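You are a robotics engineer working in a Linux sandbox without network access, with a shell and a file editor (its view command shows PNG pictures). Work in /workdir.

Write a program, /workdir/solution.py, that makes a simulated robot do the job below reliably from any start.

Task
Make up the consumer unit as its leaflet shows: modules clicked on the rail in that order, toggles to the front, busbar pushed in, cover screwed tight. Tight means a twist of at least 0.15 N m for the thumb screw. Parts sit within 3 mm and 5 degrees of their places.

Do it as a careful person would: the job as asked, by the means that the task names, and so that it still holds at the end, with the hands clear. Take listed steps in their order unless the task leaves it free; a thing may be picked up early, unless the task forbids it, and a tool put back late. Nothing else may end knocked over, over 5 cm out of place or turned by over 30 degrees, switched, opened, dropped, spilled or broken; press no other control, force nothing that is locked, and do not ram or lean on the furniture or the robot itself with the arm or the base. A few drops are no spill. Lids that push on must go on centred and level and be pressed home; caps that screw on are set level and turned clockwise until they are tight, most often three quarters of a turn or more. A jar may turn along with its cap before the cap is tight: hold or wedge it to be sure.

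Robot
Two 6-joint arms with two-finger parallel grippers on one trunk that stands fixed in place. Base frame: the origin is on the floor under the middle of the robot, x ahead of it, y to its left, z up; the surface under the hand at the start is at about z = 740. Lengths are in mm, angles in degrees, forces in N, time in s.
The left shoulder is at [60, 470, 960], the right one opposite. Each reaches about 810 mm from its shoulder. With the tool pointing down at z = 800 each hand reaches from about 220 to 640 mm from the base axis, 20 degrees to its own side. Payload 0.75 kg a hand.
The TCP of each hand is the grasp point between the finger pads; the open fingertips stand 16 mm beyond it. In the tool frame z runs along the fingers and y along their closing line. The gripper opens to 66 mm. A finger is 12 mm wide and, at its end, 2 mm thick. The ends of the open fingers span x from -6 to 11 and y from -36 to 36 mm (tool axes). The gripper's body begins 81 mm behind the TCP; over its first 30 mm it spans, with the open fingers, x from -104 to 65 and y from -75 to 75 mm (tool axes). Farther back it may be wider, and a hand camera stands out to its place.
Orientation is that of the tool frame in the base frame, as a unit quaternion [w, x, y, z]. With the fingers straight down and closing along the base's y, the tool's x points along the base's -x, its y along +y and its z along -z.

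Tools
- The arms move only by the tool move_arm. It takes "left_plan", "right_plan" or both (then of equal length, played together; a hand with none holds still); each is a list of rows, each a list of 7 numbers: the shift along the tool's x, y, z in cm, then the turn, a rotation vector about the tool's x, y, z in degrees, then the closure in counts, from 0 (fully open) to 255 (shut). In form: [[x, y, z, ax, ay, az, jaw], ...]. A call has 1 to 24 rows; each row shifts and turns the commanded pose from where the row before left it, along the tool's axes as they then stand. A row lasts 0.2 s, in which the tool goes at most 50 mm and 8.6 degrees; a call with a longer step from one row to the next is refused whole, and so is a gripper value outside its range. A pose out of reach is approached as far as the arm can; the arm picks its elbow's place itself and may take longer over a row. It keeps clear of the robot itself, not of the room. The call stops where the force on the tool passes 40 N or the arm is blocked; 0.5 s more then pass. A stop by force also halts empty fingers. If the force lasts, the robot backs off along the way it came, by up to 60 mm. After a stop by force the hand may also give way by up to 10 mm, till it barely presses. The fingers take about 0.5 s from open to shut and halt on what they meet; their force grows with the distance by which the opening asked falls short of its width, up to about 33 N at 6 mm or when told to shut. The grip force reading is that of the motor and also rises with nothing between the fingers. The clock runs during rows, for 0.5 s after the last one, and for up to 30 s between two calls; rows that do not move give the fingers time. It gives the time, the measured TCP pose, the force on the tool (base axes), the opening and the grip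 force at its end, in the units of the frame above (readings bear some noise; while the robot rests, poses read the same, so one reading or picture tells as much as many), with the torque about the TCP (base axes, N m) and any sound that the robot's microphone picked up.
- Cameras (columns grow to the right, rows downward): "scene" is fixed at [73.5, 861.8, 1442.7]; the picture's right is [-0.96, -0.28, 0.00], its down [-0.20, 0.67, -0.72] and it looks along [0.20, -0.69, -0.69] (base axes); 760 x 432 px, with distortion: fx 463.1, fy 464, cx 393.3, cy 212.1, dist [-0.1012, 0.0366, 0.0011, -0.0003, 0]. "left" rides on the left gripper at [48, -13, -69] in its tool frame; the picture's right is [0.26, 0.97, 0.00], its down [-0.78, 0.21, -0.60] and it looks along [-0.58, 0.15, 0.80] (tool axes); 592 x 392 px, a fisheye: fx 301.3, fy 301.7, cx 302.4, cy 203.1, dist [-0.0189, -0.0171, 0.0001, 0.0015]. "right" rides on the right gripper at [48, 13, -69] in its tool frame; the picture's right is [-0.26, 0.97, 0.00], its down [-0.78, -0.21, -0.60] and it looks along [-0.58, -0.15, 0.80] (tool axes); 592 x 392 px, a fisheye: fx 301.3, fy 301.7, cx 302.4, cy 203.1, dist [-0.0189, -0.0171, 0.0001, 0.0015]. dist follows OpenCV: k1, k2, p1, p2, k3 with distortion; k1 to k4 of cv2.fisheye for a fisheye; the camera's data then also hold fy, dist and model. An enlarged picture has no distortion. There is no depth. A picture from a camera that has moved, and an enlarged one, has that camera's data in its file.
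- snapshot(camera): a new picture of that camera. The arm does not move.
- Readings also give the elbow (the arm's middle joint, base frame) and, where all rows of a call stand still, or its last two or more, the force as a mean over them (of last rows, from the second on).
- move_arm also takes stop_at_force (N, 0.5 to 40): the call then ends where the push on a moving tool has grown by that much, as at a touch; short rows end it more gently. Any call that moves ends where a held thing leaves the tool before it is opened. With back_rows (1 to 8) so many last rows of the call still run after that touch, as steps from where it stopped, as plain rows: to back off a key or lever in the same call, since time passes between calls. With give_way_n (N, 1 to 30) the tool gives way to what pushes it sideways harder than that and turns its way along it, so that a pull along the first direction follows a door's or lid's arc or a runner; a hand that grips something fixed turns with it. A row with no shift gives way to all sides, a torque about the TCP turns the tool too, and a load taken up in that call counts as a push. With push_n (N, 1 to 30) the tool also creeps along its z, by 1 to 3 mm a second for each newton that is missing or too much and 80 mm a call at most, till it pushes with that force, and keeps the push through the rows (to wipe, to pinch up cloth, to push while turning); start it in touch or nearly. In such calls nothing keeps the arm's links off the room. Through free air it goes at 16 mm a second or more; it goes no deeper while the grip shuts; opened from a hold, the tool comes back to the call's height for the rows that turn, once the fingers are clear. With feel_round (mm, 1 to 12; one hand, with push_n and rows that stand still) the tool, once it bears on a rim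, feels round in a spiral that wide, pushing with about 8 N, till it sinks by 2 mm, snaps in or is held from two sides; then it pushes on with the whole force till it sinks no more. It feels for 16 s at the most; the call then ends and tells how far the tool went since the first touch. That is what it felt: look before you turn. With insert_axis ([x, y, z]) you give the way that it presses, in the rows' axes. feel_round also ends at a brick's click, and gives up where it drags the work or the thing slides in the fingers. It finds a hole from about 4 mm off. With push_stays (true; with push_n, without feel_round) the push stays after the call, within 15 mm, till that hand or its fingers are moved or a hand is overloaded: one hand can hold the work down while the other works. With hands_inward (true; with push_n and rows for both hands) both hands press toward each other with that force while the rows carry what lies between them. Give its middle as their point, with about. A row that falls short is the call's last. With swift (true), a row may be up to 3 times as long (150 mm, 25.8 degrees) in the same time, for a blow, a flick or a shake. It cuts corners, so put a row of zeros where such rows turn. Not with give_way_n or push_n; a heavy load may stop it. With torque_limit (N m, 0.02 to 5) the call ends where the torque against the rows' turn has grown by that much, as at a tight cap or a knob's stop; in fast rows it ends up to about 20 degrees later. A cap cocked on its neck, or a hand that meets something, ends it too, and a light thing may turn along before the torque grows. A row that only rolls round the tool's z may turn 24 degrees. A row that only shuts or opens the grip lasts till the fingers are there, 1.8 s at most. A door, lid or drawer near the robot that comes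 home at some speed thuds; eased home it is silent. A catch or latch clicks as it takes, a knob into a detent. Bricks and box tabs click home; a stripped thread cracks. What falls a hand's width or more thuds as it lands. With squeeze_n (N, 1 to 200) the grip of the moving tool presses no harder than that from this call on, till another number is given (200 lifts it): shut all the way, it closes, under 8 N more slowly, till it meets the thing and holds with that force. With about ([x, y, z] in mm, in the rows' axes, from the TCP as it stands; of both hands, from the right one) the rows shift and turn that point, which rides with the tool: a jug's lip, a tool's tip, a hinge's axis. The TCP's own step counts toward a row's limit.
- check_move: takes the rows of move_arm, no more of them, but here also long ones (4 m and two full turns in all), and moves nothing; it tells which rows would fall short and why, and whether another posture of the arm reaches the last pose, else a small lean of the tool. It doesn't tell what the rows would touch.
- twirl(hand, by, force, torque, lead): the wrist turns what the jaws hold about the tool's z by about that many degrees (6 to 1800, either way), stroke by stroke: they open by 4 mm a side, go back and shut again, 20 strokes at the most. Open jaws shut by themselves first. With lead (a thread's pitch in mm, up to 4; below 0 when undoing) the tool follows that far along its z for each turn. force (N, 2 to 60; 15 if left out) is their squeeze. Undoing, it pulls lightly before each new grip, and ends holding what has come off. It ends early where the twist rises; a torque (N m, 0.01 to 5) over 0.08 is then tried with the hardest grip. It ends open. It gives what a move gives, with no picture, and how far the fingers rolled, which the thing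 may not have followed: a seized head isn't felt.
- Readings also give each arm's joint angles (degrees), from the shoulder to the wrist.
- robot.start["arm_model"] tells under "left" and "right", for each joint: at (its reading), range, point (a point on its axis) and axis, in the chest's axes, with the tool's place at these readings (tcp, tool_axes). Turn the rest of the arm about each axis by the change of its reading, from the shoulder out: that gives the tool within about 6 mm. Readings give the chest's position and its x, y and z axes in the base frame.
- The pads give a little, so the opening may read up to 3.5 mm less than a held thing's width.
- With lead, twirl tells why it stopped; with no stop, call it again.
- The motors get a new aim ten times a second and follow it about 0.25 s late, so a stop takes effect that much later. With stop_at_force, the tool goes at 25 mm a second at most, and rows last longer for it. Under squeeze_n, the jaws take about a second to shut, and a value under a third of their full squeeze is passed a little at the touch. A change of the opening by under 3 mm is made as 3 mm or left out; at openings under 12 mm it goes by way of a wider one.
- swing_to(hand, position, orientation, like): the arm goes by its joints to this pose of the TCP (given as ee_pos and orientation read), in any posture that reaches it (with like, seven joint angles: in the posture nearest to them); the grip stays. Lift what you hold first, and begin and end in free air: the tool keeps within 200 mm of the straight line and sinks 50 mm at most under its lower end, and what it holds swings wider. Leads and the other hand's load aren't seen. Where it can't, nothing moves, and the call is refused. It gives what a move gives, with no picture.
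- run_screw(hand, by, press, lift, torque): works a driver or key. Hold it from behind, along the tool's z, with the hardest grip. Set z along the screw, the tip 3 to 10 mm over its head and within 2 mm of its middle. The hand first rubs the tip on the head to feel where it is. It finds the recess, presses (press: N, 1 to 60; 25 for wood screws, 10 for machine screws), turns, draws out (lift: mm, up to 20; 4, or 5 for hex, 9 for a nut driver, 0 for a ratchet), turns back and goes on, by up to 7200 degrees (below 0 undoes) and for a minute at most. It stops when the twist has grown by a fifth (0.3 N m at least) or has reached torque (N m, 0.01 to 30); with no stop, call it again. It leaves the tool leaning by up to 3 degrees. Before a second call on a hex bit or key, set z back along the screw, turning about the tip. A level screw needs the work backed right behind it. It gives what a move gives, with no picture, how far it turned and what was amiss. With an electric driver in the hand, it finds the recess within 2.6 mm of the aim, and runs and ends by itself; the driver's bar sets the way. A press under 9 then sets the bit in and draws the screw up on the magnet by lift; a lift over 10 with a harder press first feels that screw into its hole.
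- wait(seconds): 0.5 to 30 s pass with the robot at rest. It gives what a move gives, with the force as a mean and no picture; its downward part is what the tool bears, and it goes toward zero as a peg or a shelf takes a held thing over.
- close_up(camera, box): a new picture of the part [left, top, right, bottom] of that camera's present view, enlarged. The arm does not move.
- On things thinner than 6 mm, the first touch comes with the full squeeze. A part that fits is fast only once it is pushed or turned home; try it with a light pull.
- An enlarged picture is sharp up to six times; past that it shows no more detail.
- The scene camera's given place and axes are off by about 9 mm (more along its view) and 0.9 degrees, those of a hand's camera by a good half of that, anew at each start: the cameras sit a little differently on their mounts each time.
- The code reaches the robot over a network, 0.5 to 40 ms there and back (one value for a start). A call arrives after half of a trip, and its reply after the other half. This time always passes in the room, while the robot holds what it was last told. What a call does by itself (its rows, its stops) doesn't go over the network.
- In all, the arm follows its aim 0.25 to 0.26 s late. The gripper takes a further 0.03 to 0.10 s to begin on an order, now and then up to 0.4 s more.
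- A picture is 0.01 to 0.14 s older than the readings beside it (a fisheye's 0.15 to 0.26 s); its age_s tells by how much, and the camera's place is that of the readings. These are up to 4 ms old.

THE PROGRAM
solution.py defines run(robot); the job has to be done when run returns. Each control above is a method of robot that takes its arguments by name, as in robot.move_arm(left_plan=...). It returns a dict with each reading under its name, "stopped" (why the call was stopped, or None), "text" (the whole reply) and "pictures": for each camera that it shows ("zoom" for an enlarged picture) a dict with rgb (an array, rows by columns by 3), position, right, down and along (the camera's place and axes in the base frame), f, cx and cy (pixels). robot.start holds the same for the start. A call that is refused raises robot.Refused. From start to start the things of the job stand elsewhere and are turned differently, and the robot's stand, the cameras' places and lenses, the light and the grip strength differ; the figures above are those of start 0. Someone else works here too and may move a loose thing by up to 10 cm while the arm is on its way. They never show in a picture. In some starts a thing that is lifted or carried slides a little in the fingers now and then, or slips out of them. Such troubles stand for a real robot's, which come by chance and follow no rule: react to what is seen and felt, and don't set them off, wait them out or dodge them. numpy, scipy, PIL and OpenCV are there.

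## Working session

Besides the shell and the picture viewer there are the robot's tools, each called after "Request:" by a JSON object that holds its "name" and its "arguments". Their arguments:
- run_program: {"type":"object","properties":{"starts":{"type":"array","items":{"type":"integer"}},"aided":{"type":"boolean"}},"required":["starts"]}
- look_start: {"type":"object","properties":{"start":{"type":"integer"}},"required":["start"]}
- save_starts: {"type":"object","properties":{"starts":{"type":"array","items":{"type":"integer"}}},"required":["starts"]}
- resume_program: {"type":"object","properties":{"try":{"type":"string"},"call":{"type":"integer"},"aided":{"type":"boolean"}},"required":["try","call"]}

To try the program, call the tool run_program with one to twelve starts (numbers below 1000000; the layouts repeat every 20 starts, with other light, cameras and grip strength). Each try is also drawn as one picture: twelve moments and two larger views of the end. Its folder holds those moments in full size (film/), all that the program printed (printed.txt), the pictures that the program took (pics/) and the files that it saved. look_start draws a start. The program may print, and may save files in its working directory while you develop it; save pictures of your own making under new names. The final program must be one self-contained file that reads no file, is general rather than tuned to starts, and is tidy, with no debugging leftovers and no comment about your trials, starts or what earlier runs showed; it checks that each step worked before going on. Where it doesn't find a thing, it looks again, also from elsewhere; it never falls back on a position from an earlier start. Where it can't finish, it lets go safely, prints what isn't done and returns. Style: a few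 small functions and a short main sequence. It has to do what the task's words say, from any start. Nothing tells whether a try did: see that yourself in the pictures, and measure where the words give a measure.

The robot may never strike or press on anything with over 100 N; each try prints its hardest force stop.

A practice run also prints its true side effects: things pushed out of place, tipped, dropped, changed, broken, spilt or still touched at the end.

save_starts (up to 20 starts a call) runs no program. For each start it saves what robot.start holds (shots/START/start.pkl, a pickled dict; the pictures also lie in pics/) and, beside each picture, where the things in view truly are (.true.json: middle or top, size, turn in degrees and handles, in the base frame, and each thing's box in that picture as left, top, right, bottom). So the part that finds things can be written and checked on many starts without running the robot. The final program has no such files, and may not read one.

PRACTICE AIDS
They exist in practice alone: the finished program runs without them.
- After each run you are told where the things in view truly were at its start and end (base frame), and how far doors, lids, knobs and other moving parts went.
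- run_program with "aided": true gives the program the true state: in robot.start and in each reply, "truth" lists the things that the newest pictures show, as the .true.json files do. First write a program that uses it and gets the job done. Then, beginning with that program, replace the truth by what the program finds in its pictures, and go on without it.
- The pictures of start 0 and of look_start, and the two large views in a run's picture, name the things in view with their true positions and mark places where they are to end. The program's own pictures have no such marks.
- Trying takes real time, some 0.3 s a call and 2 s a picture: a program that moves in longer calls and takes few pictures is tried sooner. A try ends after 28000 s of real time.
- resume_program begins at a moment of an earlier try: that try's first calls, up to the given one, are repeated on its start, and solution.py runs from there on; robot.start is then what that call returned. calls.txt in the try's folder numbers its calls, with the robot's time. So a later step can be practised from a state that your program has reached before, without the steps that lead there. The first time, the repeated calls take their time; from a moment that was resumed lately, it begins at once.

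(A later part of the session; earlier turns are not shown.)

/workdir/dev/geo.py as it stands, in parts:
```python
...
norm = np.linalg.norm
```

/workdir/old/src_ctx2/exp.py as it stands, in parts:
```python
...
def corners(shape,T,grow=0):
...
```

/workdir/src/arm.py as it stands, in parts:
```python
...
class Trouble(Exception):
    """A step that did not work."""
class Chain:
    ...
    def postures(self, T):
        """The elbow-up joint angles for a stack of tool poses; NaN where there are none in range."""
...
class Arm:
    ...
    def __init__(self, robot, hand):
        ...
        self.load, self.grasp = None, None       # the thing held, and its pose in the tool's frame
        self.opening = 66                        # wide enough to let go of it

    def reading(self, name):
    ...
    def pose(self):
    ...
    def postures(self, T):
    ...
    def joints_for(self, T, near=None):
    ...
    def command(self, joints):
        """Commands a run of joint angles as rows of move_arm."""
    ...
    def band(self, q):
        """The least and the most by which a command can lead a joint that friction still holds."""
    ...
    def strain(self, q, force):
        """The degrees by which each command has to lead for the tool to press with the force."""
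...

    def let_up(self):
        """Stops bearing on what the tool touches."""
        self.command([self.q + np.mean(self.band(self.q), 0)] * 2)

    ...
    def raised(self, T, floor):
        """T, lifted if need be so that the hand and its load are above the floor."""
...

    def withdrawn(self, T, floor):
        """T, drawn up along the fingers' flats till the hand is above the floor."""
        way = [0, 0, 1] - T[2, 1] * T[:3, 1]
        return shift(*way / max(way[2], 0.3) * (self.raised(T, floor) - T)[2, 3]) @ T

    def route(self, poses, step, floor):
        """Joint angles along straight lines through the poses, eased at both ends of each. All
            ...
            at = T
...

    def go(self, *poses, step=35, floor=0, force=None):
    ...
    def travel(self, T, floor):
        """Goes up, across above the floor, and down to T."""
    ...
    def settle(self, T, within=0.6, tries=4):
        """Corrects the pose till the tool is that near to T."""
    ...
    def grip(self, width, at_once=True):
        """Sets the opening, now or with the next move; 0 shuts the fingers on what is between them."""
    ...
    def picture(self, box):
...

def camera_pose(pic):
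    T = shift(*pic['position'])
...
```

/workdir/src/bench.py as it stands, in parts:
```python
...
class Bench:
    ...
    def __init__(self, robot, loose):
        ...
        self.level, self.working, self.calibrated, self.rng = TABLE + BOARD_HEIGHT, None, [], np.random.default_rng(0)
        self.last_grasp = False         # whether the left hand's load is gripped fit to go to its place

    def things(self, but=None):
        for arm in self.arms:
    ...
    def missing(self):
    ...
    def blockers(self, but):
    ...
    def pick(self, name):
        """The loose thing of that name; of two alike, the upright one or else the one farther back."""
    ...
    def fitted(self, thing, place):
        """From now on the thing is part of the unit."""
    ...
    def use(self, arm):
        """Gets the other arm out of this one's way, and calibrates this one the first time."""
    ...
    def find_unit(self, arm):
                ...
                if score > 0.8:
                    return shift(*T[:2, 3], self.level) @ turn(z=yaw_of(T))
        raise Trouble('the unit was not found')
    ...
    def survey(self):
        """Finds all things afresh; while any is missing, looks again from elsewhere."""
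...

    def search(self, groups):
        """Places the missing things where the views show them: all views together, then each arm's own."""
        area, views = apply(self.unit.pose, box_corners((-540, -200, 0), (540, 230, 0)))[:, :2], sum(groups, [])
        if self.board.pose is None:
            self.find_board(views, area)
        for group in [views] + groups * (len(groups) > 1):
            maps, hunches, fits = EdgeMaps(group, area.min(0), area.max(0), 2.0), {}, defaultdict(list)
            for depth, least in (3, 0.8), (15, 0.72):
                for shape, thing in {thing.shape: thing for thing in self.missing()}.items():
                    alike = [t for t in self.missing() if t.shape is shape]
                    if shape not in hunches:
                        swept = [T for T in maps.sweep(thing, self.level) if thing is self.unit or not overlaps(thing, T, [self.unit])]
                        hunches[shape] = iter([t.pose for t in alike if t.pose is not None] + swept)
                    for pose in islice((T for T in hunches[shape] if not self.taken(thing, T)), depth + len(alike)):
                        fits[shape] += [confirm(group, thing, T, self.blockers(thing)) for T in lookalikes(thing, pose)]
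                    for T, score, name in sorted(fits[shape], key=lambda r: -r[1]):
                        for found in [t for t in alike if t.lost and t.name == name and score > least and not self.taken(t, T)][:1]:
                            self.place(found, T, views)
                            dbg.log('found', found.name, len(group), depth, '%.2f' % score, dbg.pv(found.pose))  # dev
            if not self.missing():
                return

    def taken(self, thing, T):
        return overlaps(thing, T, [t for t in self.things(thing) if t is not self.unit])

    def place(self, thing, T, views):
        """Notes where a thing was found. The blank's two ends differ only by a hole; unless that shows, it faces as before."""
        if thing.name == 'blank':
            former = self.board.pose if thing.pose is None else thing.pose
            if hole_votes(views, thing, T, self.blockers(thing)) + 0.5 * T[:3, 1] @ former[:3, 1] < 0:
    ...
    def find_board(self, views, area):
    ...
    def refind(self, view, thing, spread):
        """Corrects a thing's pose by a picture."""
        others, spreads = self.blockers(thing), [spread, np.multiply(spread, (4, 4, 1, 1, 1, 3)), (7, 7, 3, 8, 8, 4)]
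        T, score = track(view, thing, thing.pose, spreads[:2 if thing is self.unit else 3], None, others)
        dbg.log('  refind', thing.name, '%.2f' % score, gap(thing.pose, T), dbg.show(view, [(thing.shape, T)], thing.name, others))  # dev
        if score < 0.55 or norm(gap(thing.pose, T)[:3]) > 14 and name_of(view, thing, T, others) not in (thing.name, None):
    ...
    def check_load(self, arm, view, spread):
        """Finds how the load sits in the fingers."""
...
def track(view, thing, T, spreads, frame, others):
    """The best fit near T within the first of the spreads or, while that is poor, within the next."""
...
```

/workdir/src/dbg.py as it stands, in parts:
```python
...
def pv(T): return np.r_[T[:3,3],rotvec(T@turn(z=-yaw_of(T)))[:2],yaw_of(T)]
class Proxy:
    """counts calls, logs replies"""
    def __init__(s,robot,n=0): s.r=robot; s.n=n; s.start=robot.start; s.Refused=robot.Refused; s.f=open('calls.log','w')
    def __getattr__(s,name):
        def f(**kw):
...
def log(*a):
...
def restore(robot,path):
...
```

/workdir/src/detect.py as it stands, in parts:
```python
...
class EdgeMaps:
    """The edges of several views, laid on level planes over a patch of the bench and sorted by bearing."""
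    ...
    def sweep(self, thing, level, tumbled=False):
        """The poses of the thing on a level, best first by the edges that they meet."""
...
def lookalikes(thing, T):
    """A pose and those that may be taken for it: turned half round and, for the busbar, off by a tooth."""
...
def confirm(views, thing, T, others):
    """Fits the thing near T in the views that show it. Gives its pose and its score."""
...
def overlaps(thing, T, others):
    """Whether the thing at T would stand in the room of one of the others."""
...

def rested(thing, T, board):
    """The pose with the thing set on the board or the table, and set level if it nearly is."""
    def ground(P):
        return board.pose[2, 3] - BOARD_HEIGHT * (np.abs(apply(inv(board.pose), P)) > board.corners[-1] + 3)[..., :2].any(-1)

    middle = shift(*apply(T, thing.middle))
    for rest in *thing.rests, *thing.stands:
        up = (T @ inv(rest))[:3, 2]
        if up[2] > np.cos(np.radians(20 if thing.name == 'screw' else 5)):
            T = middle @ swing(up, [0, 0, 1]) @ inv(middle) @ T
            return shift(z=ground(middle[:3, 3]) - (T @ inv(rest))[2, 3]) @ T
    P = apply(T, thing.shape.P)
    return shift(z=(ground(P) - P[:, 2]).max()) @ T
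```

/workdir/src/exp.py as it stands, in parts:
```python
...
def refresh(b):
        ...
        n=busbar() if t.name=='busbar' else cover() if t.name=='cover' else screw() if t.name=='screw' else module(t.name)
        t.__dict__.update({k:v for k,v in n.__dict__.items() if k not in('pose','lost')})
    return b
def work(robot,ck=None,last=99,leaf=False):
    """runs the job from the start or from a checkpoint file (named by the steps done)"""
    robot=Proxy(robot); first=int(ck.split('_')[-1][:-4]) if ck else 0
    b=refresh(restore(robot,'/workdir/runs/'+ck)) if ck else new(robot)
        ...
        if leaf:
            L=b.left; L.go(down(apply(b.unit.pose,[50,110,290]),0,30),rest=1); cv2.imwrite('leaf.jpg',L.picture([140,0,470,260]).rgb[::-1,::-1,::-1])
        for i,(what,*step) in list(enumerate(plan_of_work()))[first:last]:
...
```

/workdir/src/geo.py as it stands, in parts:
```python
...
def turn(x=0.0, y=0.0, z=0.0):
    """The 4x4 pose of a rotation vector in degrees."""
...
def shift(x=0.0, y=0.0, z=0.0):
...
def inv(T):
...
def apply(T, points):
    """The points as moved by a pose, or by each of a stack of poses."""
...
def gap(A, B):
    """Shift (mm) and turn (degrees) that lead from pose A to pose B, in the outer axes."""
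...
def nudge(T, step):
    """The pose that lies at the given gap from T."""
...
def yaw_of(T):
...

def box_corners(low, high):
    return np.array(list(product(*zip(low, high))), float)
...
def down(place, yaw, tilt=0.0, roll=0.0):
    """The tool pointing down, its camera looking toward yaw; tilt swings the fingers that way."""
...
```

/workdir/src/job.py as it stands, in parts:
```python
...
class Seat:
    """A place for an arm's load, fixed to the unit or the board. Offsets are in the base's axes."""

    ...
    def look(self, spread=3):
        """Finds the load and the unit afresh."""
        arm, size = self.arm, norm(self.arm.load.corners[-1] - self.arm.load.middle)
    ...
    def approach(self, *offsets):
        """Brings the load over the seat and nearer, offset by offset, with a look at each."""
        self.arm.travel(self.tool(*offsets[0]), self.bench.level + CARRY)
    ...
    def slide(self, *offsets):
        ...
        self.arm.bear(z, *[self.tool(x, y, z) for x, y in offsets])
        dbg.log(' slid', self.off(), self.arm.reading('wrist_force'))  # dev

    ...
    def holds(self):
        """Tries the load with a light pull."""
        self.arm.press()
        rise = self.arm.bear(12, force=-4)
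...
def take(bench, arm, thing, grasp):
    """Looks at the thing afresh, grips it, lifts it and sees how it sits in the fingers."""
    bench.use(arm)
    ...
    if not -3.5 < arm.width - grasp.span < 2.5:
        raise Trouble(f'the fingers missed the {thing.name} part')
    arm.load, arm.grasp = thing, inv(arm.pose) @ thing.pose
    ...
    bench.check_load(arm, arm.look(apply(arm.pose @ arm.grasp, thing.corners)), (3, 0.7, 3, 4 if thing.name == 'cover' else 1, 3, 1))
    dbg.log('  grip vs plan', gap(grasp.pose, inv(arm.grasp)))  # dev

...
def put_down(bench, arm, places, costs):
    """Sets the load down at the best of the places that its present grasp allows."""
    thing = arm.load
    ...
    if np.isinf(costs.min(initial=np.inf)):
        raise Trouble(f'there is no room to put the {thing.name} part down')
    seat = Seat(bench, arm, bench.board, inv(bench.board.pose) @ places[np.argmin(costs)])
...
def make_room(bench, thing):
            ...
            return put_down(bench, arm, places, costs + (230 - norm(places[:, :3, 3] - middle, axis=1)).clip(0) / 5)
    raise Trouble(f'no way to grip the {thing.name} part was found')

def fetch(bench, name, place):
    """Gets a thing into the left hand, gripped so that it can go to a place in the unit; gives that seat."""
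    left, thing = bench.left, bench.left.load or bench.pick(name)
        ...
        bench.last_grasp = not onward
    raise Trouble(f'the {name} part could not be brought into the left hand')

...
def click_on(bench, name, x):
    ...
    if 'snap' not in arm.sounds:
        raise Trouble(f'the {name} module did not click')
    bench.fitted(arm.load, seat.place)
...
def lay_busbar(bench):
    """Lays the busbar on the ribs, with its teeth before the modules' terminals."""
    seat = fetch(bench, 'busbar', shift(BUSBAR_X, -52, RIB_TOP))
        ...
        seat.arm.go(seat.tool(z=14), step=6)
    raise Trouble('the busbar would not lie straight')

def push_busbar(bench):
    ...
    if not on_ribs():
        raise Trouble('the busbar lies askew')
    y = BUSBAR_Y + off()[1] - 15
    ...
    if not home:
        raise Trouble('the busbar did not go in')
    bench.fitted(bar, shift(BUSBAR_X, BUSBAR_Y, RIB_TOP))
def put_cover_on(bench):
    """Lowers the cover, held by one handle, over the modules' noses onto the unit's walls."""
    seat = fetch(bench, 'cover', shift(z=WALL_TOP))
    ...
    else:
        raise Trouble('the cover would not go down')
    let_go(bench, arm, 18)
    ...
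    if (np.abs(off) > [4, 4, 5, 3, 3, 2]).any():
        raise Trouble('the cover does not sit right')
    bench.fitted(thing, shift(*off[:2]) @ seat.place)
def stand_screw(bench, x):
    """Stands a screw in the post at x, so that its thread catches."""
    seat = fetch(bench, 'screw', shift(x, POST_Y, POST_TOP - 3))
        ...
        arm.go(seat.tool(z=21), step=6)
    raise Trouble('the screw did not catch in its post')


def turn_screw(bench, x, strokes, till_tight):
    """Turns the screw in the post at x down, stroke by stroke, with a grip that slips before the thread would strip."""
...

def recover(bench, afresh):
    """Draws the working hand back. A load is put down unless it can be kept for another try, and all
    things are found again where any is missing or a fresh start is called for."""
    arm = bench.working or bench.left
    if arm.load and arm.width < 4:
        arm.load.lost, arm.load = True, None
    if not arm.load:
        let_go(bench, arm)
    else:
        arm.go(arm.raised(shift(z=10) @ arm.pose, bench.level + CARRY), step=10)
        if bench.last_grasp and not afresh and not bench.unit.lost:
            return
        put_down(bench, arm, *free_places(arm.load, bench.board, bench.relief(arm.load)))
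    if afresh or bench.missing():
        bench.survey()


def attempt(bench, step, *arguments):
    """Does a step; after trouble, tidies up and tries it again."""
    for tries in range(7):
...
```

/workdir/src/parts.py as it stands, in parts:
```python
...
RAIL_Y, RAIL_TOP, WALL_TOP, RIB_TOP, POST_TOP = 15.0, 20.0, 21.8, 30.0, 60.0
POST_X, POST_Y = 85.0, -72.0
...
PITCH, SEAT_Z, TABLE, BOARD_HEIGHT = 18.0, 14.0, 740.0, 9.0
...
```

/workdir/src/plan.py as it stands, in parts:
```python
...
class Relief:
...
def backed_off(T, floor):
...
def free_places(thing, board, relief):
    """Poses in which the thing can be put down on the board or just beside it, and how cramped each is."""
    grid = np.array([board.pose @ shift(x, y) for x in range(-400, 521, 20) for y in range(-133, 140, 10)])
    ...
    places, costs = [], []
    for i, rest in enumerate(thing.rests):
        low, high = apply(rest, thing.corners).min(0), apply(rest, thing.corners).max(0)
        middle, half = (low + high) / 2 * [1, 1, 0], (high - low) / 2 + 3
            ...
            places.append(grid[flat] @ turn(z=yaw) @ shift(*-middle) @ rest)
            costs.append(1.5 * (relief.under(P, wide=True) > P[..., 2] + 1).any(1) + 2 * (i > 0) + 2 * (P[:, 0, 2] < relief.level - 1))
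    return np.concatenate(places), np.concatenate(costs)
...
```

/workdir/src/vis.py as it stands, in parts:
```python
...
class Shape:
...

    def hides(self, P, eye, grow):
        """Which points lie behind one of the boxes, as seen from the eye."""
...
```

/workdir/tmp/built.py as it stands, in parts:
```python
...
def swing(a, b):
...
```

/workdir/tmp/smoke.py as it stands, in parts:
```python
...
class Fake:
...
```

```bash
cd /workdir; python3 - <<'EOF'
import re
p='src/arm.py'; s=open(p).read()
s=s.replace('''        self.opening = 66                        # wide enough to let go of it
''','''        self.span, self.opening = 0, 66          # its width, and an opening that lets go of it
''')
s=s.replace('''    def let_up(self):
        """Stops bearing on what the tool touches."""
''','''    def press(self, T, force):
        """Presses with a force on what holds the tool at or near T."""
        q = self.joints_for(T, self.q)
        aim, (low, high) = q + self.strain(q, force), self.band(q)
        self.command(np.linspace(self.q + self.lead, aim + np.where(aim > self.q, high, low), 4)[[1, 2, 3, 3]])

    def let_up(self):
        """Stops bearing on what the tool touches."""
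''')
old=s[s.index('    def withdrawn(self, T, floor):'):s.index('    def route(')]
s=s.replace(old,'''    def withdrawn(self, T, floor):
        """T, drawn up along the fingers' flats till the hand is above the floor."""
        return drawn_up(T, (self.raised(T, floor) - T)[2, 3])

''')
s=s.replace('''def camera_pose(pic):''','''def drawn_up(T, height):
    """The tool's pose after a rise that keeps the fingers' flats in their planes."""
    way = [0, 0, 1] - T[2, 1] * T[:3, 1]
    return shift(*way / max(way[2], 0.3) * height) @ T


def camera_pose(pic):''')
open(p,'w').write(s)

p='src/plan.py'; s=open(p).read()
s=s.replace('''    for i, rest in enumerate(thing.rests):
''','''    for rest, cost in [*zip(thing.rests, (0, 2, 2)), *((stand, 60) for stand in thing.stands)]:
''')
s=s.replace('''.any(1) + 2 * (i > 0) + 2 * (P[:, 0, 2] < relief.level - 1))''','''.any(1) + 2 * (P[:, 0, 2] < relief.level - 1) + cost)''')
open(p,'w').write(s)

p='src/geo.py'; s=open(p).read()
s=s.replace('''def box_corners(''','''def levelled(T, z):
    return shift(*T[:2, 3], z) @ turn(z=yaw_of(T))


def box_corners(''')
open(p,'w').write(s)

p='src/bench.py'; s=open(p).read()
s=s.replace('''        self.last_grasp = False         # whether the left hand's load is gripped fit to go to its place
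''','''        self.last_grasp = False         # whether the left hand's load is gripped fit to go to its place
        self.shunned = []               # points where putting something down has failed
''')
s=s.replace("return shift(*T[:2, 3], self.level) @ turn(z=yaw_of(T))","return levelled(T, self.level)")
s=s.replace('''        T, score = track(view, thing, thing.pose, spreads[:2 if thing is self.unit else 3], None, others)
''','''        T, spreads = (levelled(thing.pose, self.level), spreads[:2]) if thing is self.unit else (thing.pose, spreads)
        T, score = track(view, thing, T, spreads, None, others)
''')
open(p,'w').write(s)
EOF
cat > /tmp/new_job.py <<'EOF'
from bench import *


# ---------------------------------------------------------------- handling

WIDE = [110, 0, 490, 330]       # the part of a hand camera's view that shows the load and what is under it


class Seat:
    """A place for an arm's load, fixed to the unit or the board. Offsets are in the base's axes."""

    def __init__(self, bench, arm, base, place):
        self.bench, self.arm, self.base, self.place = bench, arm, base, place

    def tool(self, x=0.0, y=0.0, z=0.0):
        return self.base.pose @ shift(x, y, z) @ self.place @ inv(self.arm.grasp)

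    def off(self):
        return gap(self.place, inv(self.base.pose) @ self.arm.pose @ self.arm.grasp)

    def look(self, spread=3):
        """Finds the load and the unit afresh."""
        arm, size = self.arm, self.arm.load.size
        view = arm.picture([0, 0, 592, 392] if size > 100 else WIDE)
        near = view if size > 30 else arm.look(apply(arm.pose @ arm.grasp, arm.load.corners))
        self.bench.check_load(arm, near, (1.5, 0.5, 1.5, 2 if size > 100 else 0.5, 1.5 if size > 30 else 3, 1))
        self.bench.refind(view, self.base, (spread, spread, 1.5, 0.3, 0.3, spread / 3))
        dbg.log(' off', self.off())  # dev

    def approach(self, *offsets):
        """Brings the load over the seat and nearer, offset by offset, with a look at each."""
        self.arm.travel(self.tool(*offsets[0]), self.bench.level + CARRY)
        self.look(6)
        for offset in offsets[1:]:
            self.arm.go(self.tool(*offset), step=np.clip(offset[2] / 2, 3, 20))
            self.look()

    def bear(self, force, *offsets):
        """Takes the load through the offsets as far as it goes, bearing down with about that force. Gives its height."""
        self.arm.go(*[self.tool(*offset) for offset in offsets], step=2, force=[0, 0, -force])
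        dbg.log(' bear', force, np.array(offsets[-1]), self.off(), self.arm.reading('wrist_force'), self.arm.sounds, self.arm.reply['t'])  # dev
        return self.off()[2]

    def press(self, force, x, y, slant=0.0):
        """Presses the load down where it is, toward an offset and with a slant toward the right."""
        self.arm.press(self.tool(x, y, self.off()[2]), self.base.pose[:3, :3] @ [slant, 0, -1] * force)
        dbg.log(' press', force, self.off(), self.arm.reading('wrist_force'), self.arm.sounds)  # dev

    def set_down(self):
        """Lets the load down from just over the seat till it bears."""
        for z in 0, -3, -6, -9:
            if self.bear(3, (0, 0, z)) > z:
                return

    def holds(self):
        """Tries the load with a light pull."""
        self.arm.let_up()
        x, y, z = self.off()[:3]
        return self.bear(0, (x, y, z + 9)) < z + 6


def take(bench, arm, thing, grasp):
    """Looks at the thing afresh, grips it, lifts it and sees how it sits in the fingers."""
    bench.use(arm)
    floor, arm.span, arm.opening = bench.level + HOVER, grasp.span, grasp.opening
    thing.mishaps[arm.hand, grasp.pose.tobytes()] += 1
    arm.grip(grasp.opening, at_once=False)
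    hover = arm.raised(backed_off(thing.pose @ grasp.pose, floor), floor)
    aside = arm.raised(hover @ shift(np.clip(apply(inv(grasp.pose), thing.corners)[:, 0].max() - 35, 0, 45)), floor)
    arm.travel(hover if np.isnan(arm.postures(aside)).any() else aside, floor + 10)
    tilt = 0.4 if np.abs(thing.pose[2, :3]).max() > 0.998 else 3
    bench.refind(arm.look(apply(thing.pose, thing.corners), 25), thing, (6, 6, 1 + tilt, tilt, tilt, 3 if thing.size > 30 else 6))
    T = thing.pose @ grasp.pose
    arm.go(arm.withdrawn(drawn_up(T, 30), floor), drawn_up(T, 22), step=20)
    arm.go(drawn_up(T, 5), step=8)
    arm.settle(T, 1.3, 4)
    dbg.log('  settled', gap(T, arm.pose))  # dev
    arm.grip(0)
    if not -3.5 < arm.width - grasp.span < 2.5:
        raise Trouble(f'the fingers missed the {thing.name} part')
    miss = gap(np.eye(4), inv(T) @ arm.pose) * [1, 0, 1, 0, 1, 0]       # the pads centre and align what they grip
    arm.load, arm.grasp = thing, inv(grasp.pose @ nudge(np.eye(4), miss))
    arm.go(arm.raised(T, bench.level + CARRY), step=20)
    bench.check_load(arm, arm.look(apply(arm.pose @ arm.grasp, thing.corners)), (3, 0.7, 3, 4 if thing.size > 100 else 0.7, 3, 1))
    dbg.log('  grip vs plan', gap(grasp.pose, inv(arm.grasp)))  # dev
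    thing.mishaps.clear()


def let_go(bench, arm, opening=None):
    """Lets up, opens the fingers and draws them up."""
    arm.let_up()
    if arm.load:
        arm.load.pose, arm.load = arm.pose @ arm.grasp, None
    arm.grip(opening or arm.opening)
    arm.go(arm.withdrawn(drawn_up(arm.pose, 30), bench.level + HOVER), step=20)


def put_down(bench, arm, places=None, costs=None):
    """Sets the load down at the best of the places that its present grasp allows."""
    thing, relief = arm.load, bench.relief(arm.load)
    places, costs = free_places(thing, bench.board, relief) if places is None else (places, costs)
    costs = costs + grasp_costs(arm, thing, inv(arm.grasp), arm.opening, shift(z=3) @ places, relief)
    costs = costs + sum(6 * (norm(places[:, :3, 3] - point, axis=1) < 80) for point in bench.shunned)
    if np.isinf(costs.min(initial=np.inf)):
        raise Trouble(f'there is no room to put the {thing.name} part down')
    seat = Seat(bench, arm, bench.board, inv(bench.board.pose) @ places[costs.argmin()])
    dbg.log(' put down', dbg.pv(seat.place), costs.min())  # dev
    bench.shunned.append(places[costs.argmin(), :3, 3])
    arm.travel(seat.tool(z=16), bench.level + CARRY)
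    arm.go(seat.tool(z=8), step=4)
    seat.set_down()
    let_go(bench, arm)
    bench.shunned.pop()
    thing.pose = rested(thing, thing.pose, bench.board)


def make_room(bench, thing, goal):
    """Moves away a loose neighbour that keeps the hands from a thing."""
    def helps(gone):
        return plan_grasp(bench.arms, thing, goal, bench.board, Relief(bench.board, [t for t in bench.things(thing) if t not in gone]))

    middle = apply(thing.pose, thing.middle)
    apart = {other: norm(apply(other.pose, other.shape.P) - middle, axis=1).min() for other in bench.things(thing)[1:]}
    near = [other for other in apart if apart[other] < 170]
    for other in sorted(near if helps(near) else [], key=lambda other: (not helps([other]), apart[other])):
        plan = plan_grasp(bench.arms, other, None, bench.board, bench.relief(other))
        if plan:
            arm, grasp, (places, costs) = plan
            dbg.log('ROOM', other.name, arm.hand, dbg.pv(other.pose), 'tool z', (other.pose @ grasp.pose)[:3, 2], grasp[1:])  # dev
            take(bench, arm, other, grasp)
            return put_down(bench, arm, places, costs + (230 - norm(places[:, :3, 3] - middle, axis=1)).clip(0) / 5)
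    raise Trouble(f'no way to grip the {thing.name} part was found')


def fetch(bench, name, place):
    """Gets a thing into the left hand, gripped so that it can go to a place in the unit; gives that seat."""
    left, thing = bench.left, bench.left.load or bench.pick(name)
    for _ in range(8):
        goal, relief = bench.unit.pose @ place, bench.relief(thing)
        if left.load:
            costs = grasp_costs(left, thing, inv(left.grasp), left.opening, goal @ thing.twins, relief, False)
            return Seat(bench, left, bench.unit, place @ thing.twins[costs.argmin()])
        plan, bench.last_grasp = plan_grasp(bench.arms, thing, goal, bench.board, relief), False
        if not plan:
            make_room(bench, thing, goal)
            continue
        arm, grasp, onward = plan
        dbg.log('TAKE', thing.name, arm.hand, dbg.pv(thing.pose), 'tool z', (thing.pose @ grasp.pose)[:3, 2], grasp[1:], 't', bench.working.reply['t'])  # dev
        take(bench, arm, thing, grasp)
        if onward:
            put_down(bench, arm, *onward)
        bench.last_grasp = not onward
    raise Trouble(f'the {name} part could not be brought into the left hand')


# ---------------------------------------------------------------- the steps

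MODULES = [('red', -81), ('black', -45), ('blue', -18), ('yellow', 0), ('blue', 18),
           ('green', 36), ('yellow', 54), ('green', 72), ('blank', 90)]
BUSBAR_X, BUSBAR_Y = 18, -33


def rub_in(seat, upper, lower):
    """Brings a module down a little behind its seat, clear of the ribs, at the upper and then at the lower sideways
    offset; draws it forward till its feet drop over the rail, and presses it till it clicks."""
    seat.arm.go(seat.tool(upper, 2.2, 25), step=3)
    seat.arm.go(seat.tool(upper, 2.2, 12), step=4)
    seat.look()
    if seat.bear(3, (lower, 2.2, 10), (lower, 2.2, 2)) < 9 and 'snap' not in seat.arm.sounds:
        seat.bear(3, (lower - 1, -8, 2))
        seat.bear(3, (lower, 0, 2))
    for force in range(8, 25, 4):
        if seat.off()[2] < 9 and 'snap' not in seat.arm.sounds:
            seat.press(force, lower, 0, -0.15)


def click_on(bench, name, x):
    """Clicks a module on the rail, guided by its left neighbour or, for the first, by the rail's end stop."""
    seat = fetch(bench, name, shift(x, RAIL_Y, SEAT_Z))
    arm = seat.arm
    seat.approach((5, 0, 88), (4, 2, 28))
    arm.sounds = ''
    try:
        for aim in -1.5, -2.8, -0.5, -1.5:
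            rub_in(seat, *((0.5, aim + 1) if x == MODULES[0][1] else (aim, aim)))
            if 'snap' in arm.sounds:
                break
            arm.go(seat.tool(*seat.off()[:2], 28), step=6)
            seat.look()
    except Trouble:
        if 'snap' not in arm.sounds:
            raise
    if 'snap' not in arm.sounds:
        raise Trouble(f'the {name} module did not click')
    bench.fitted(arm.load, seat.place)
    let_go(bench, arm)


def lay_busbar(bench, aside):
    """Lays the busbar on the ribs, with its teeth before the modules' terminals."""
    seat = fetch(bench, 'busbar', shift(BUSBAR_X + aside, -52, RIB_TOP))
    seat.approach((0, 0, 72), (0, 0, 34), (0, 0, 13))
    for _ in range(5):
        seat.arm.settle(seat.tool(z=6), 0.8, 5)
        seat.bear(2, (0, 0, 0))
        seat.look()
        if (np.abs(seat.off()) < [1.5, 4, 5, 5, 3, 2]).all():
            return let_go(bench, seat.arm, 21)
        seat.arm.go(seat.tool(z=14), step=6)
    raise Trouble('the busbar would not lie straight')


def push_busbar(bench):
    """Lays the busbar on the ribs and pushes it in with the fingertips, working it sideways where its teeth catch."""
    arm, unit, bar, aside = bench.left, bench.unit, bench.pick('busbar'), 0.0

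    def off():
        return gap(shift(BUSBAR_X, BUSBAR_Y, RIB_TOP), inv(unit.pose) @ bar.pose)

    def ready():
        return (np.abs(off() + [0, 12, 0, 0, 0, 0]) < [2 if off()[1] < -13 else 7, 16, 7, 10, 5, 5]).all()

    def tips(y, z=36, x=0.0):
        return unit.pose @ shift(BUSBAR_X + x, BUSBAR_Y + y - 7, z) @ down((0, 0, 0), -90, -15) @ shift(-7.35, 0, -16.4)

    def look():
        view = arm.picture(WIDE)
        bench.refind(view, unit, (3, 3, 1.5, 0.3, 0.3, 1))
        bench.refind(view, bar, (6, 6, 1, 1, 1, 2))
        dbg.log(' bar', off(), 'tip', apply(inv(unit.pose) @ arm.pose, [7.35, 0, 16.4]), arm.reading('wrist_force'))  # dev

    def push(force, y, x=0.0):
        arm.go(tips(y, x=x), step=2, force=force * unit.pose[:3, 1])
        reached = gap(tips(0), arm.pose)[:3] @ unit.pose[:3, 1]
        bar.pose = unit.pose @ shift(BUSBAR_X + off()[0], BUSBAR_Y + np.clip(reached, off()[1], 0), RIB_TOP)
        look()

    for _ in range(4):
        if arm.load or not ready():
            lay_busbar(bench, aside)
        bench.use(arm)
        arm.grip(44, at_once=False)
        arm.travel(tips(-28, 70), bench.level + HOVER)
        look()
        if ready():
            break
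        aside = np.clip(aside - 0.6 * off()[0], -2, 2)
    else:
        raise Trouble('the busbar lies askew')
    arm.go(tips(off()[1] - 8, 42), step=8)
    arm.settle(tips(off()[1] - 5), 1.5, 4)
    push(2, 0)
    for force, wag in (8, 0), (5, 9), (5, -9), (14, 0), (20, 0):
        if off()[1] < -6 or not wag:
            push(force, min(0, off()[1] + 3), wag * (-1 if off()[0] > 0 else 1) ** (wag > 0) - np.clip(off()[0], -3, 3))
        if off()[1] > -1.2:
            break
    home = (np.abs(off()[1:]) < [2, 3.5, 6, 4, 3]).all()
    arm.go(tips(min(0, off()[1]) - 12, 38), tips(-20, 90), step=10)
    if not home:
        raise Trouble('the busbar did not go in')
    bench.fitted(bar, shift(BUSBAR_X, BUSBAR_Y, RIB_TOP))


def put_cover_on(bench):
    """Lowers the cover, held by one handle, over the modules' noses onto the unit's walls."""
    seat = fetch(bench, 'cover', shift(z=WALL_TOP))
    arm, thing = seat.arm, seat.arm.load
    seat.approach((0, 0, 85), (0, 0, 50), (0, 0, 32))
    for wag in 4, 6, 8, 4, 6, 8:
        arm.settle(seat.tool(z=24), 1.0, 4)
        seat.look()
        arm.settle(seat.tool(z=22), 1.0, 4)
        seat.bear(0, (0, 0, 12))
        for x, y in (0, -wag), (0, wag), (-wag, 0), (wag, 0):
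            if seat.off()[2] > 14:
                seat.bear(0, (x, y, 12), (0, 0, 12))
        seat.bear(0, (0, 0, 6))
        seat.look()
        if seat.off()[2] < 11:
            break
        arm.go(seat.tool(*seat.off()[:2], 32), step=6)
        seat.look()
    else:
        raise Trouble('the cover would not go down')
    arm.settle(seat.tool(z=4), 1.0, 3)
    seat.bear(2, (0, 0, -2))
    let_go(bench, arm, 18)
    thing.pose = bench.unit.pose @ seat.place
    bench.refind(arm.picture([0, 0, 592, 392]), thing, (3, 3, 3, 1, 1, 1))
    off = gap(seat.place, inv(bench.unit.pose) @ thing.pose)
    dbg.log(' cover', off)  # dev
    if (np.abs(off) > [6, 6, 9, 4, 4, 3]).any():
        raise Trouble('the cover does not sit right')
    bench.unit.shape, bench.unit.pose = bench.unit.shape.solids(), levelled(thing.pose, bench.level)
    bench.fitted(thing, seat.place)


def stand_screw(bench, x):
    """Stands a screw in the post at x, so that its thread catches."""
    seat = fetch(bench, 'screw', shift(x, POST_Y, POST_TOP - 3))
    arm, thing = seat.arm, seat.arm.load
    seat.approach((0, 0, 43), (0, 0, 21))
    for aim in np.array([(0, 0), (0, 0), (1, 1), (-1, -1), (1, -1), (-1, 1)]) * 1.2:
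        arm.go(seat.tool(*aim, 15), step=4)
        seat.look()
        arm.settle(seat.tool(*aim, 11), 0.8, 5)
        dbg.log(' settled', seat.off())  # dev
        if seat.bear(2, (*aim, 0)) < 4.8:
            seat.press(8, *aim)
            if seat.holds():
                bench.loose.remove(thing)
                return let_go(bench, arm, 32)
        arm.go(seat.tool(*seat.off()[:2], 21), step=6)
    raise Trouble('the screw did not catch in its post')


EOF
python3 - <<'EOF'
s=open('/workdir/src/job.py').read()
tail=s[s.index('def turn_screw('):]
tail=tail.replace('arm.press()','arm.let_up()')
old=tail[tail.index('def recover('):tail.index('def attempt(')]
tail=tail.replace(old,'''def recover(bench, afresh):
    """Draws the working hand back. A load is put down unless it can be kept for another try, and all
    things are found again where any is missing or a fresh start is called for."""
    arm = bench.working or bench.left
    arm.let_up()
    if arm.load and arm.width < arm.span - 5:
        arm.load.pose, arm.load.lost, arm.load = arm.pose @ arm.grasp, True, None
    if not arm.load:
        let_go(bench, arm)
    else:
        arm.go(arm.raised(shift(z=10) @ arm.pose, bench.level + CARRY), step=10)
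        if bench.last_grasp and not bench.unit.lost and (not afresh or arm.load.stands):
            return
        put_down(bench, arm)
    if afresh or bench.missing():
        bench.survey()


''')
tail=tail.replace("put_down(bench, arm, *free_places(arm.load, bench.board, bench.relief(arm.load)))","put_down(bench, arm)")
open('/workdir/src/job.py','w').write(open('/tmp/new_job.py').read()+tail)
p='/workdir/src/vis.py'; s=open(p).read()
s=s.replace('''    def hides(self, P, eye, grow):''','''    def solids(self):
        """The same shape without its edges."""
        bare = Shape()
        bare.boxes = self.boxes
        return bare

    def hides(self, P, eye, grow):''')
open(p,'w').write(s)
EOF
cat tmp/smoke.py; cat tmp/d4.py; cat tmp/w1.py | head -40; cat tmp/p2.py
```

```text
"""runs the whole job on a kinematic fake robot, with perception mocked: catches python errors"""
from d4 import *
import job,bench as BB
class Fake:
    class Refused(Exception): pass
    def __init__(s,start,rng): s.start=start; s.t=0; s.rng=rng; s.st={}; s.seat=None
    def attach(s,b):
        s.b=b
        for a in b.arms: s.st[a.hand]=dict(cmd=a.chain.tool.copy(),q=a.chain.home.copy(),w=66.,a=a)
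    def reply(s,heard=None):
        r={'t':s.t,'stopped':None,'heard':heard}
        for h,st in s.st.items():
            T=st['cmd']; q=st['a'].chain.solve(T,st['q']); assert q is not None; st['q']=q
            x,y,z,w=Rotation.from_matrix(T[:3,:3]).as_quat()
            r.update({h+'_ee_pos':T[:3,3].tolist(),h+'_orientation':[w,x,y,z],h+'_joint angles':np.insert(q,2,0).tolist(),h+'_grip_width':st['w'],h+'_grip_force':0,h+'_wrist_force':[0,0,0],h+'_ft_torque':[0,0,s.rng.choice([.03,.3],p=[.5,.5])]})
        return r
    def move_arm(s,left_plan=None,right_plan=None,push_n=None,insert_axis=None,**kw):
        h='left' if left_plan else 'right'; rows=left_plan or right_plan; st=s.st[h]; assert 1<=len(rows)<=24
        for r in rows:
            assert norm(r[:3])<=5 and (norm(r[3:6])<=8.6 or (norm(r[:5])==0 and abs(r[5])<=24)),r
            st['cmd']=st['cmd']@shift(*np.array(r[:3])*10)@turn(*r[3:6]); st['q']=st['a'].chain.solve(st['cmd'],st['q'])
            st['w']=s.span if r[6]==255 else float(np.interp(r[6],[0,90,170,255],[65.9,42.9,21.9,0]))
        s.t+=.2*len(rows)+.5
        if push_n:
            ax=st['cmd'][:3,:3]@insert_axis; d=3*push_n*(.2*len(rows)+.5)
            if ax[2]<0: d=np.clip(s.seat.off()[2]-s.rng.choice([0,0,6,17]),0,d)
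            else: d=s.rng.choice([1,1,d])
            st['cmd']=shift(*ax*d)@st['cmd']
        return s.reply('snap' if s.rng.random()<.15 else None)
    def close_up(s,camera,box):
        assert 0<=box[0]<box[2]<=592 and 0<=box[1]<box[3]<=392,box
        st=s.st[camera]; T=st['cmd']@st['a'].read_mount
        return {'pictures':{'zoom':dict(rgb=np.zeros((8,8,3),np.uint8),position=T[:3,3],right=T[:3,0],down=T[:3,1],along=T[:3,2],f=1,cx=1,cy=1)}}
for nm in sys.argv[1:]:
    b,tr,C=setup(nm,24); rng=np.random.default_rng(1); F=Fake(b.left.robot.start,rng); F.attach(b)
    for a in b.arms: a.robot=F; a.reply=F.reply(); a.band=lambda q:(np.zeros(6),np.zeros(6)); a.strain=lambda q,f:np.zeros(6)
    b.calibrated=list(b.arms); b.working=b.left
    def track(view,thing,T,*a):
        if rng.random()<.02: return T,.3
        if thing.name=='screw' and not any(thing is t for t in b.loose): return T@shift(z=-3),.9
        return T@shift(*rng.normal(size=2)*.3),.9
    BB.track=track; dbg.show=lambda *a:0
    def survey(s):
        for t in s.unit,*s.loose: t.lost=False
    Bench.survey=survey
    if not hasattr(job,'take0'): job.take0=job.take; job.init0=Seat.__init__
    def take(b,a,th,g): F.span=g.span; job.take0(b,a,th,g)
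    job.take=take
    def init(s,*a): job.init0(s,*a); F.seat=s
    Seat.__init__=init
    t=time.time()
    for what,*step in plan_of_work()[1:]:
        log('STEP',what)
        try: attempt(b,*step)
        except Trouble as e: print('FAILED',what,e); break
    clear_away(b); print(nm,'sim',F.t,'real',time.time()-t)
from v import *
from exp import *
class R: pass
def judge(b,tr,C):
    cent=np.array([apply(C,t['centre']) for t in tr]); out=[]; worst=0
    for th in b.loose:
        if th.lost: out.append(th.name+':MISSING'); continue
        d=norm((cent-apply(th.pose,th.middle))[:,:2],axis=1); k=d.argmin(); t=tr[k]
        dy=(yaw_of(inv(C)@th.pose)-t['yaw']+180)%360-180; worst=max(worst,d[k])
        if th.name not in t['name'] or d[k]>15 or (abs(dy)>5 and th.name!='screw') or t['tilt']: out.append('%s/%s d%.0f dz%.0f yaw%.0f up%s tilt%s'%(th.name,t['name'],d[k],apply(th.pose,th.middle)[2]-cent[k,2],dy,th.pose[2,:3].round(2),t['tilt']))
    t=[t for t in tr if 'kit board' in t['name']][0]; out.append('worst %.0f board %s'%(worst,gap(C@shift(*t['centre'])@turn(z=t['yaw']),b.board.pose)[[0,1,5]].round(1)))
    return out
def setup(name,n=8):
    run,s=name.split(':'); V,U,tr=load(s,run); u=[t for t in tr if t['name']=='consumer unit'][0]; U0=shift(*u['centre'][:2],749)@turn(z=u['yaw']); C=U@inv(U0)
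    r=R(); r.start=pickle.load(open(f'/workdir/shots/{int(s)%20}/start.pkl','rb'))
    b=new(r); b.unit.pose=U; b.level=U[2,3]; S=[v for v in V if v.tag[0]=='s'][:n]
    log('start',name); b.search([g for g in ([v for v in S if v.hand==h] for h in('left','right')) if g]); return b,tr,C
if __name__=='__main__':
  for name in sys.argv[1:]:
    t=time.time(); b,tr,C=setup(name); print(name,'%.0fs'%(time.time()-t),judge(b,tr,C),flush=True)
from v import *
def views(run,s,f='log99.pkl'):
    LOG,U,tr=pickle.load(open(f'/workdir/runs/{run}_start{s}/{f}','rb')); V=[]
    for l in LOG:
        v=View(dict(rgb=l['rgb'],f=l['f'],cx=l['c'][0],cy=l['c'][1]),l['pose'],[(finger_blocker(l['width']),l['tool'])]); v.tag=l['tag']; v.hand=l['hand']; V.append(v)
    return V,U,tr
def crops(V,p,n=4,r=70):
    out=[]
    for v in V:
        P=np.array(p)+box_corners((-r,-r,-20),(r,r,30))
        if v.shows(np.array(p)+box_corners((-25,-25,-10),(25,25,10))).all():
            uv=v.project(P); lo,hi=np.int32(uv.min(0).clip(0)),np.int32(uv.max(0)); out.append(cv2.resize(v.rgb[lo[1]:hi[1],lo[0]:hi[0],::-1],None,fx=3,fy=3,interpolation=cv2.INTER_CUBIC))
    return (out+[np.zeros((9,9,3),np.uint8)]*n)[:n]
if __name__=='__main__':
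    ims=[]
    for s,p,a in ((38,(290,-205,780),8),(26,(325,-272,775),8),(31,(361,424,785),0)):
        V,U,tr=views('035',s); ims+=crops(V[a:a+24],p)
    sheet(ims,4,380)
from d4 import *
import job
def take(b,a,th,g): b.working=a; a.load=th; a.grasp=inv(g.pose); a.opening=g.opening; b.hold=th.pose; OUT.append('%s:%s%s c%.0f'%(th.name,a.hand[0],(th.pose@g.pose)[:3,2].round(1),g.cost))
def put_down(b,a,places,costs):
    th=a.load; a.load=None; c=costs+grasp_costs(a,th,inv(a.grasp),a.opening,shift(z=3)@places,b.relief(th)); th.pose=places[c.argmin()]; OUT.append('->%s up%d c%.0f'%((inv(b.board.pose)@th.pose)[:3,3].round(),round(th.pose[2,2]),c.min()))
job.take=take; job.put_down=put_down
for nm in sys.argv[1:]:
    b,tr,C=setup(nm,24); b.working=b.left
    print('start',nm,[t.name for t in b.missing()])
    for name,place in [*[(n,shift(x,15,14)) for n,x in MODULES],('busbar',shift(18,-52,30)),('cover',shift(z=WALL_TOP)),('screw',shift(85,-72,57)),('screw',shift(-85,-72,57))]:
        t=time.time(); OUT=[]
        try:
            fetch(b,name,place); th=b.left.load; b.left.load=None
            if name=='screw': b.loose.remove(th)
            else: b.fitted(th,place)
        except Trouble as e: OUT.append(str(e))
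        if len(OUT)>3 or not OUT[0].endswith((' c0',' c1')): print('  ',*OUT,'%.1fs'%(time.time()-t))
```

```bash
cd /workdir; python3 - <<'EOF'
p='src/job.py'; s=open(p).read()
s=s.replace("wag * (-1 if off()[0] > 0 else 1) ** (wag > 0) - np.clip(off()[0], -3, 3))","wag - 2 * np.clip(off()[0], -3, 3))")
open(p,'w').write(s)
p='src/detect.py'; s=open(p).read()
old=s[s.index('def rested('):]
s=s.replace(old,'''def rested(thing, T, board):
    """The pose with the thing set level if it nearly is, and set on the board or the table if it nearly is."""
    def ground(P):
        return board.pose[2, 3] - BOARD_HEIGHT * (np.abs(apply(inv(board.pose), P)) > board.corners[-1] + 3)[..., :2].any(-1)

    middle, P = shift(*apply(T, thing.middle)), apply(T, thing.shape.P)
    height = (P[:, 2] - ground(P)).min()
    for rest in *thing.rests, *thing.stands:
        up = (T @ inv(rest))[:3, 2]
        if up[2] > np.cos(np.radians(20 if thing.name == 'screw' else 5)):
            T = middle @ swing(up, [0, 0, 1]) @ inv(middle) @ T
            height = (T @ inv(rest))[2, 3] - ground(middle[:3, 3])
    return shift(z=-height * (height < 8)) @ T
''')
open(p,'w').write(s)
p='src/bench.py'; s=open(p).read()
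old=s[s.index('    def search(self, groups):'):s.index('    def taken(')]
s=s.replace(old,'''    def search(self, groups):
        """Places the missing things where the views show them: all views together, then each arm's own;
        first as they would rest, then as they may lie after a fall."""
        area, views = apply(self.unit.pose, box_corners((-540, -200, 0), (540, 230, 0)))[:, :2], sum(groups, [])
        if self.board.pose is None:
            self.find_board(views, area)
        groups = [views] + groups * (len(groups) > 1)
        for group, tumbled in [*product(groups, [False]), (views, True)]:
            if self.missing():
                self.match(EdgeMaps(group, area.min(0), area.max(0), 2.5 if tumbled else 2.0), tumbled, group, views)

    def match(self, maps, tumbled, group, views):
        """Tries the missing things at their former poses and at the maps' best ones, first a few and strictly."""
        hunches, fits = {}, defaultdict(list)
        for depth, least in (3, 0.8), (15, 0.72):
            for shape, thing in {thing.shape: thing for thing in self.missing() if not (tumbled and thing is self.unit)}.items():
                alike = [t for t in self.missing() if t.shape is shape]
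                if shape not in hunches:
                    swept = [T for T in maps.sweep(thing, self.level, tumbled) if thing is self.unit or not overlaps(thing, T, [self.unit])]
                    hunches[shape] = iter([t.pose for t in alike if t.pose is not None] + swept)
                for pose in islice((T for T in hunches[shape] if not self.taken(thing, T)), depth + len(alike)):
                    fits[shape] += [confirm(group, thing, T, self.blockers(thing)) for T in lookalikes(thing, pose)]
                    dbg.log('  try', thing.name, tumbled, dbg.pv(pose), ['%.2f %s' % r[1:] for r in fits[shape][-2:]]) if tumbled else 0  # dev
                for T, score, name in sorted(fits[shape], key=lambda r: -r[1]):
                    for found in [t for t in alike if t.lost and t.name == name and score > least and not self.taken(t, T)][:1]:
                        self.place(found, T, views)
                        dbg.log('found', found.name, len(group), depth, '%.2f' % score, dbg.pv(found.pose))  # dev

''')
open(p,'w').write(s)
EOF
cat > tmp/t5.py <<'EOF'
# re-survey on the views kept at a failure: run:start:first_view
from w1 import *
from exp import *
from b3 import ck
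import glob
for nm in sys.argv[1:]:
    run,s,a=nm.split(':'); a=int(a)
    V,U,tr=views(run,s); V=[v for v in V if v.tag[0]=='s'][a:a+8]
    n=max(int(f.split('_')[-1][:-4]) for f in glob.glob(f'/workdir/runs/{run}_start{s}/ck_*.pkl'))
    class R: pass
    r=R(); b=refresh(restore(r,f'/workdir/runs/{run}_start{s}/ck_{n}.pkl'))
    for t in b.unit,*b.loose: t.lost=True
    log('==',nm); t=time.time()
    b.search([g for g in ([v for v in V if v.hand==h] for h in('left','right')) if g])
    print(nm,'ck',n,'missing',[t.name for t in b.missing()],'%.0fs'%(time.time()-t),[(t.name,pv(t.pose).round()) for t in b.loose if not t.lost and abs(t.pose[2,:3]).max()<.99],flush=True)
    pickle.dump(b,open(f'b_{run}_{s}_{a}.pkl','wb'))
EOF
cat tmp/b3.py | head -20; cat tmp/v.py; nproc; for s in 21 22 23 26 27 30 31 33 34 38; do echo $s $(ls runs/035_start$s/*.pkl | xargs -n1 basename | tr '\n' ' '); grep -c TROUBLE runs/035_start$s/dev.log; done
```

```text
from v import *
from exp import *
class R: pass
def ck(run,n):
    r=R(); b=restore(r,f'/workdir/runs/{run}/ck_{n}.pkl'); return b,r.n
def calview(a,path,width):
    v=pic(path); q=a.chain.solve(v.pose@inv(a.read_mount),a.chain.postures(v.pose@inv(a.read_mount))); T=a.pose_at(q); v.pose=T@a.mount; v.blockers=[(finger_blocker(width),T)]; v.tool=T; return v
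def widths(run):
    W={}
    for l in open(f'/workdir/runs/{run}/calls.log'):
        W[int(l.split()[0])]=(float(l.split('] w ')[1].split()[0]),'left_plan' in l)
    return W
def pics(run):
    F=sorted(glob.glob(f'/workdir/runs/{run}/pics/*_zoom.png'),key=lambda f:int(f.split('/')[-1].split('_')[0]))
    K=[int(l.split()[0]) for l in open(f'/workdir/runs/{run}/calls.txt') if 'close_up' in l]; assert len(F)==len(K),(len(F),len(K)); return list(zip(K,F))
if __name__=='__main__':
  out=[]
  for s in 21,22,23,27,33:
    run=f'035_start{s}'; b,n=ck(run,10); W=widths(run); bar=b.pick('busbar'); sh=bar.shape
    for k,f in [(k,f) for k,f in pics(run) if k>n][:22]:
import sys; sys.path.insert(0,'/workdir/src')
from dbg import *
import glob
def load(s,run=None):
    f=sorted(glob.glob(f'/workdir/runs/{run or "0[2-3]?"}_start{s}/log0.pkl'))[-1]
    LOG,U,tr=pickle.load(open(f,'rb'))
    V=[]
    for l in LOG:
        v=View(dict(rgb=l['rgb'],f=l['f'],cx=l['c'][0],cy=l['c'][1]),l['pose'],[(finger_blocker(l['width']),l['tool'])]); v.tag=l['tag']; v.hand=l['hand']; V.append(v)
    return V,U,tr
def sheet(ims,cols,size,out='/workdir/tmp/a.png'):
    T=[]
    for im in ims:
        k=size/max(im.shape[:2]); im=cv2.resize(im,None,fx=k,fy=k,interpolation=cv2.INTER_AREA); t=np.zeros((size,size,3),np.uint8); t[:im.shape[0],:im.shape[1]]=im[:size,:size]; T.append(t)
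    while len(T)%cols: T.append(T[0]*0)
    cv2.imwrite(out,np.vstack([np.hstack(T[i:i+cols]) for i in range(0,len(T),cols)]))
2
21 ck_1.pkl ck_10.pkl ck_11.pkl ck_2.pkl ck_3.pkl ck_4.pkl ck_5.pkl ck_6.pkl ck_7.pkl ck_8.pkl ck_9.pkl log0.pkl log99.pkl
8
22 ck_1.pkl ck_10.pkl ck_2.pkl ck_3.pkl ck_4.pkl ck_5.pkl ck_6.pkl ck_7.pkl ck_8.pkl ck_9.pkl log0.pkl log3.pkl log99.pkl
11
23 ck_1.pkl ck_10.pkl ck_2.pkl ck_3.pkl ck_4.pkl ck_5.pkl ck_6.pkl ck_7.pkl ck_8.pkl ck_9.pkl log0.pkl log99.pkl
9
26 ck_1.pkl log0.pkl log99.pkl
7
27 ck_1.pkl ck_10.pkl ck_11.pkl ck_12.pkl ck_13.pkl ck_14.pkl ck_15.pkl ck_16.pkl ck_17.pkl ck_2.pkl ck_3.pkl ck_4.pkl ck_5.pkl ck_6.pkl ck_7.pkl ck_8.pkl ck_9.pkl log0.pkl log10.pkl log5.pkl log8.pkl
8
30 ck_1.pkl ck_2.pkl log0.pkl
7
31 ck_1.pkl ck_2.pkl ck_3.pkl ck_4.pkl ck_5.pkl log0.pkl log99.pkl
7
33 ck_1.pkl ck_10.pkl ck_2.pkl ck_3.pkl ck_4.pkl ck_5.pkl ck_6.pkl ck_7.pkl ck_8.pkl ck_9.pkl log0.pkl log1.pkl log5.pkl log99.pkl
11
34 ck_1.pkl log0.pkl log99.pkl
7
38 ck_1.pkl ck_2.pkl ck_3.pkl ck_4.pkl ck_5.pkl log0.pkl log99.pkl
7
```

```bash
cd /workdir; python3 - <<'EOF'
p='tmp/smoke.py'; s=open(p).read()
old=s[s.index("        if push_n:"):s.index("        return s.reply('snap'")]
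s=s.replace(old,"        if s.rng.random()<.003: r=s.reply(); r['stopped']='fake'; return r\n")
s=s.replace("s.rng.random()<.15","s.rng.random()<.05")
s=s.replace("    t=time.time()\n    for what","    Seat.holds0=getattr(Seat,'holds0',Seat.holds); Seat.holds=lambda s:s.holds0() or rng.random()<.5\n    t=time.time()\n    for what")
open(p,'w').write(s)
p='src/exp.py'; s=open(p).read()
s=s.replace(",0,30),rest=1)",",0,30))")
s=s.replace("def work(robot,ck=None,last=99,leaf=False):","def work(robot,ck=None,last=99,leaf=False,cap=1900):")
s=s.replace("robot=Proxy(robot); first","robot=Proxy(robot); robot.cap=robot.start['t']+cap; first")
s=s.replace("    except Trouble as e:\n        print('NOT DONE',what,e); log('FAILED',what)","    except Trouble as e:\n        print('NOT DONE',what,e); log('FAILED',what)\n    except Cap:\n        print('CAP',what); log('CAP',what); return")
s=s.replace("in('pose','lost')})\n    return b","in('pose','lost')})\n    b.__dict__.setdefault('shunned',[])\n    return b")
open(p,'w').write(s)
p='src/dbg.py'; s=open(p).read()
s=s.replace("class Proxy:","class Cap(Exception): pass\nclass Proxy:")
s=s.replace("s.r=robot; s.n=n;","s.r=robot; s.n=n; s.cap=1e9;")
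s=s.replace("            return r\n        return f","                if r['t']>s.cap: s.cap=1e9; raise Cap()\n            return r\n        return f")
open(p,'w').write(s)
EOF
cd tmp/a; (time python3 ../smoke.py 034:9) 2>&1 | tail -30 & 
cd /workdir/tmp; mkdir -p b; cd b; (time python3 ../t5.py 035:38:8 035:26:8) 2>&1 | tail; wait
```

```text
Trouble: the blue part has slid in the fingers.
Trouble: the left arm was stopped: fake.
Trouble: the yellow module did not click.
Trouble: the screw part has slid in the fingers.
Trouble: the screw part has slid in the fingers.
Trouble: the screw part is not where it was.
034:9 sim 1484.1999999999923 real 29.04272747039795

real	1m1.335s
user	0m59.270s
sys	0m0.699s
    swept = [T for T in maps.sweep(thing, self.level, tumbled) if thing is self.unit or not overlaps(thing, T, [self.unit])]
                        ~~~~~~~~~~^^^^^^^^^^^^^^^^^^^^^^^^^^^^
  File "/workdir/src/detect.py", line 62, in sweep
    seen = seen[np.linspace(0, len(seen) - 1, 60).astype(int)]
           ~~~~^^^^^^^^^^^^^^^^^^^^^^^^^^^^^^^^^^^^^^^^^^^^^^^
IndexError: index 0 is out of bounds for axis 0 with size 0

real	1m25.920s
user	1m22.673s
sys	0m2.175s
```

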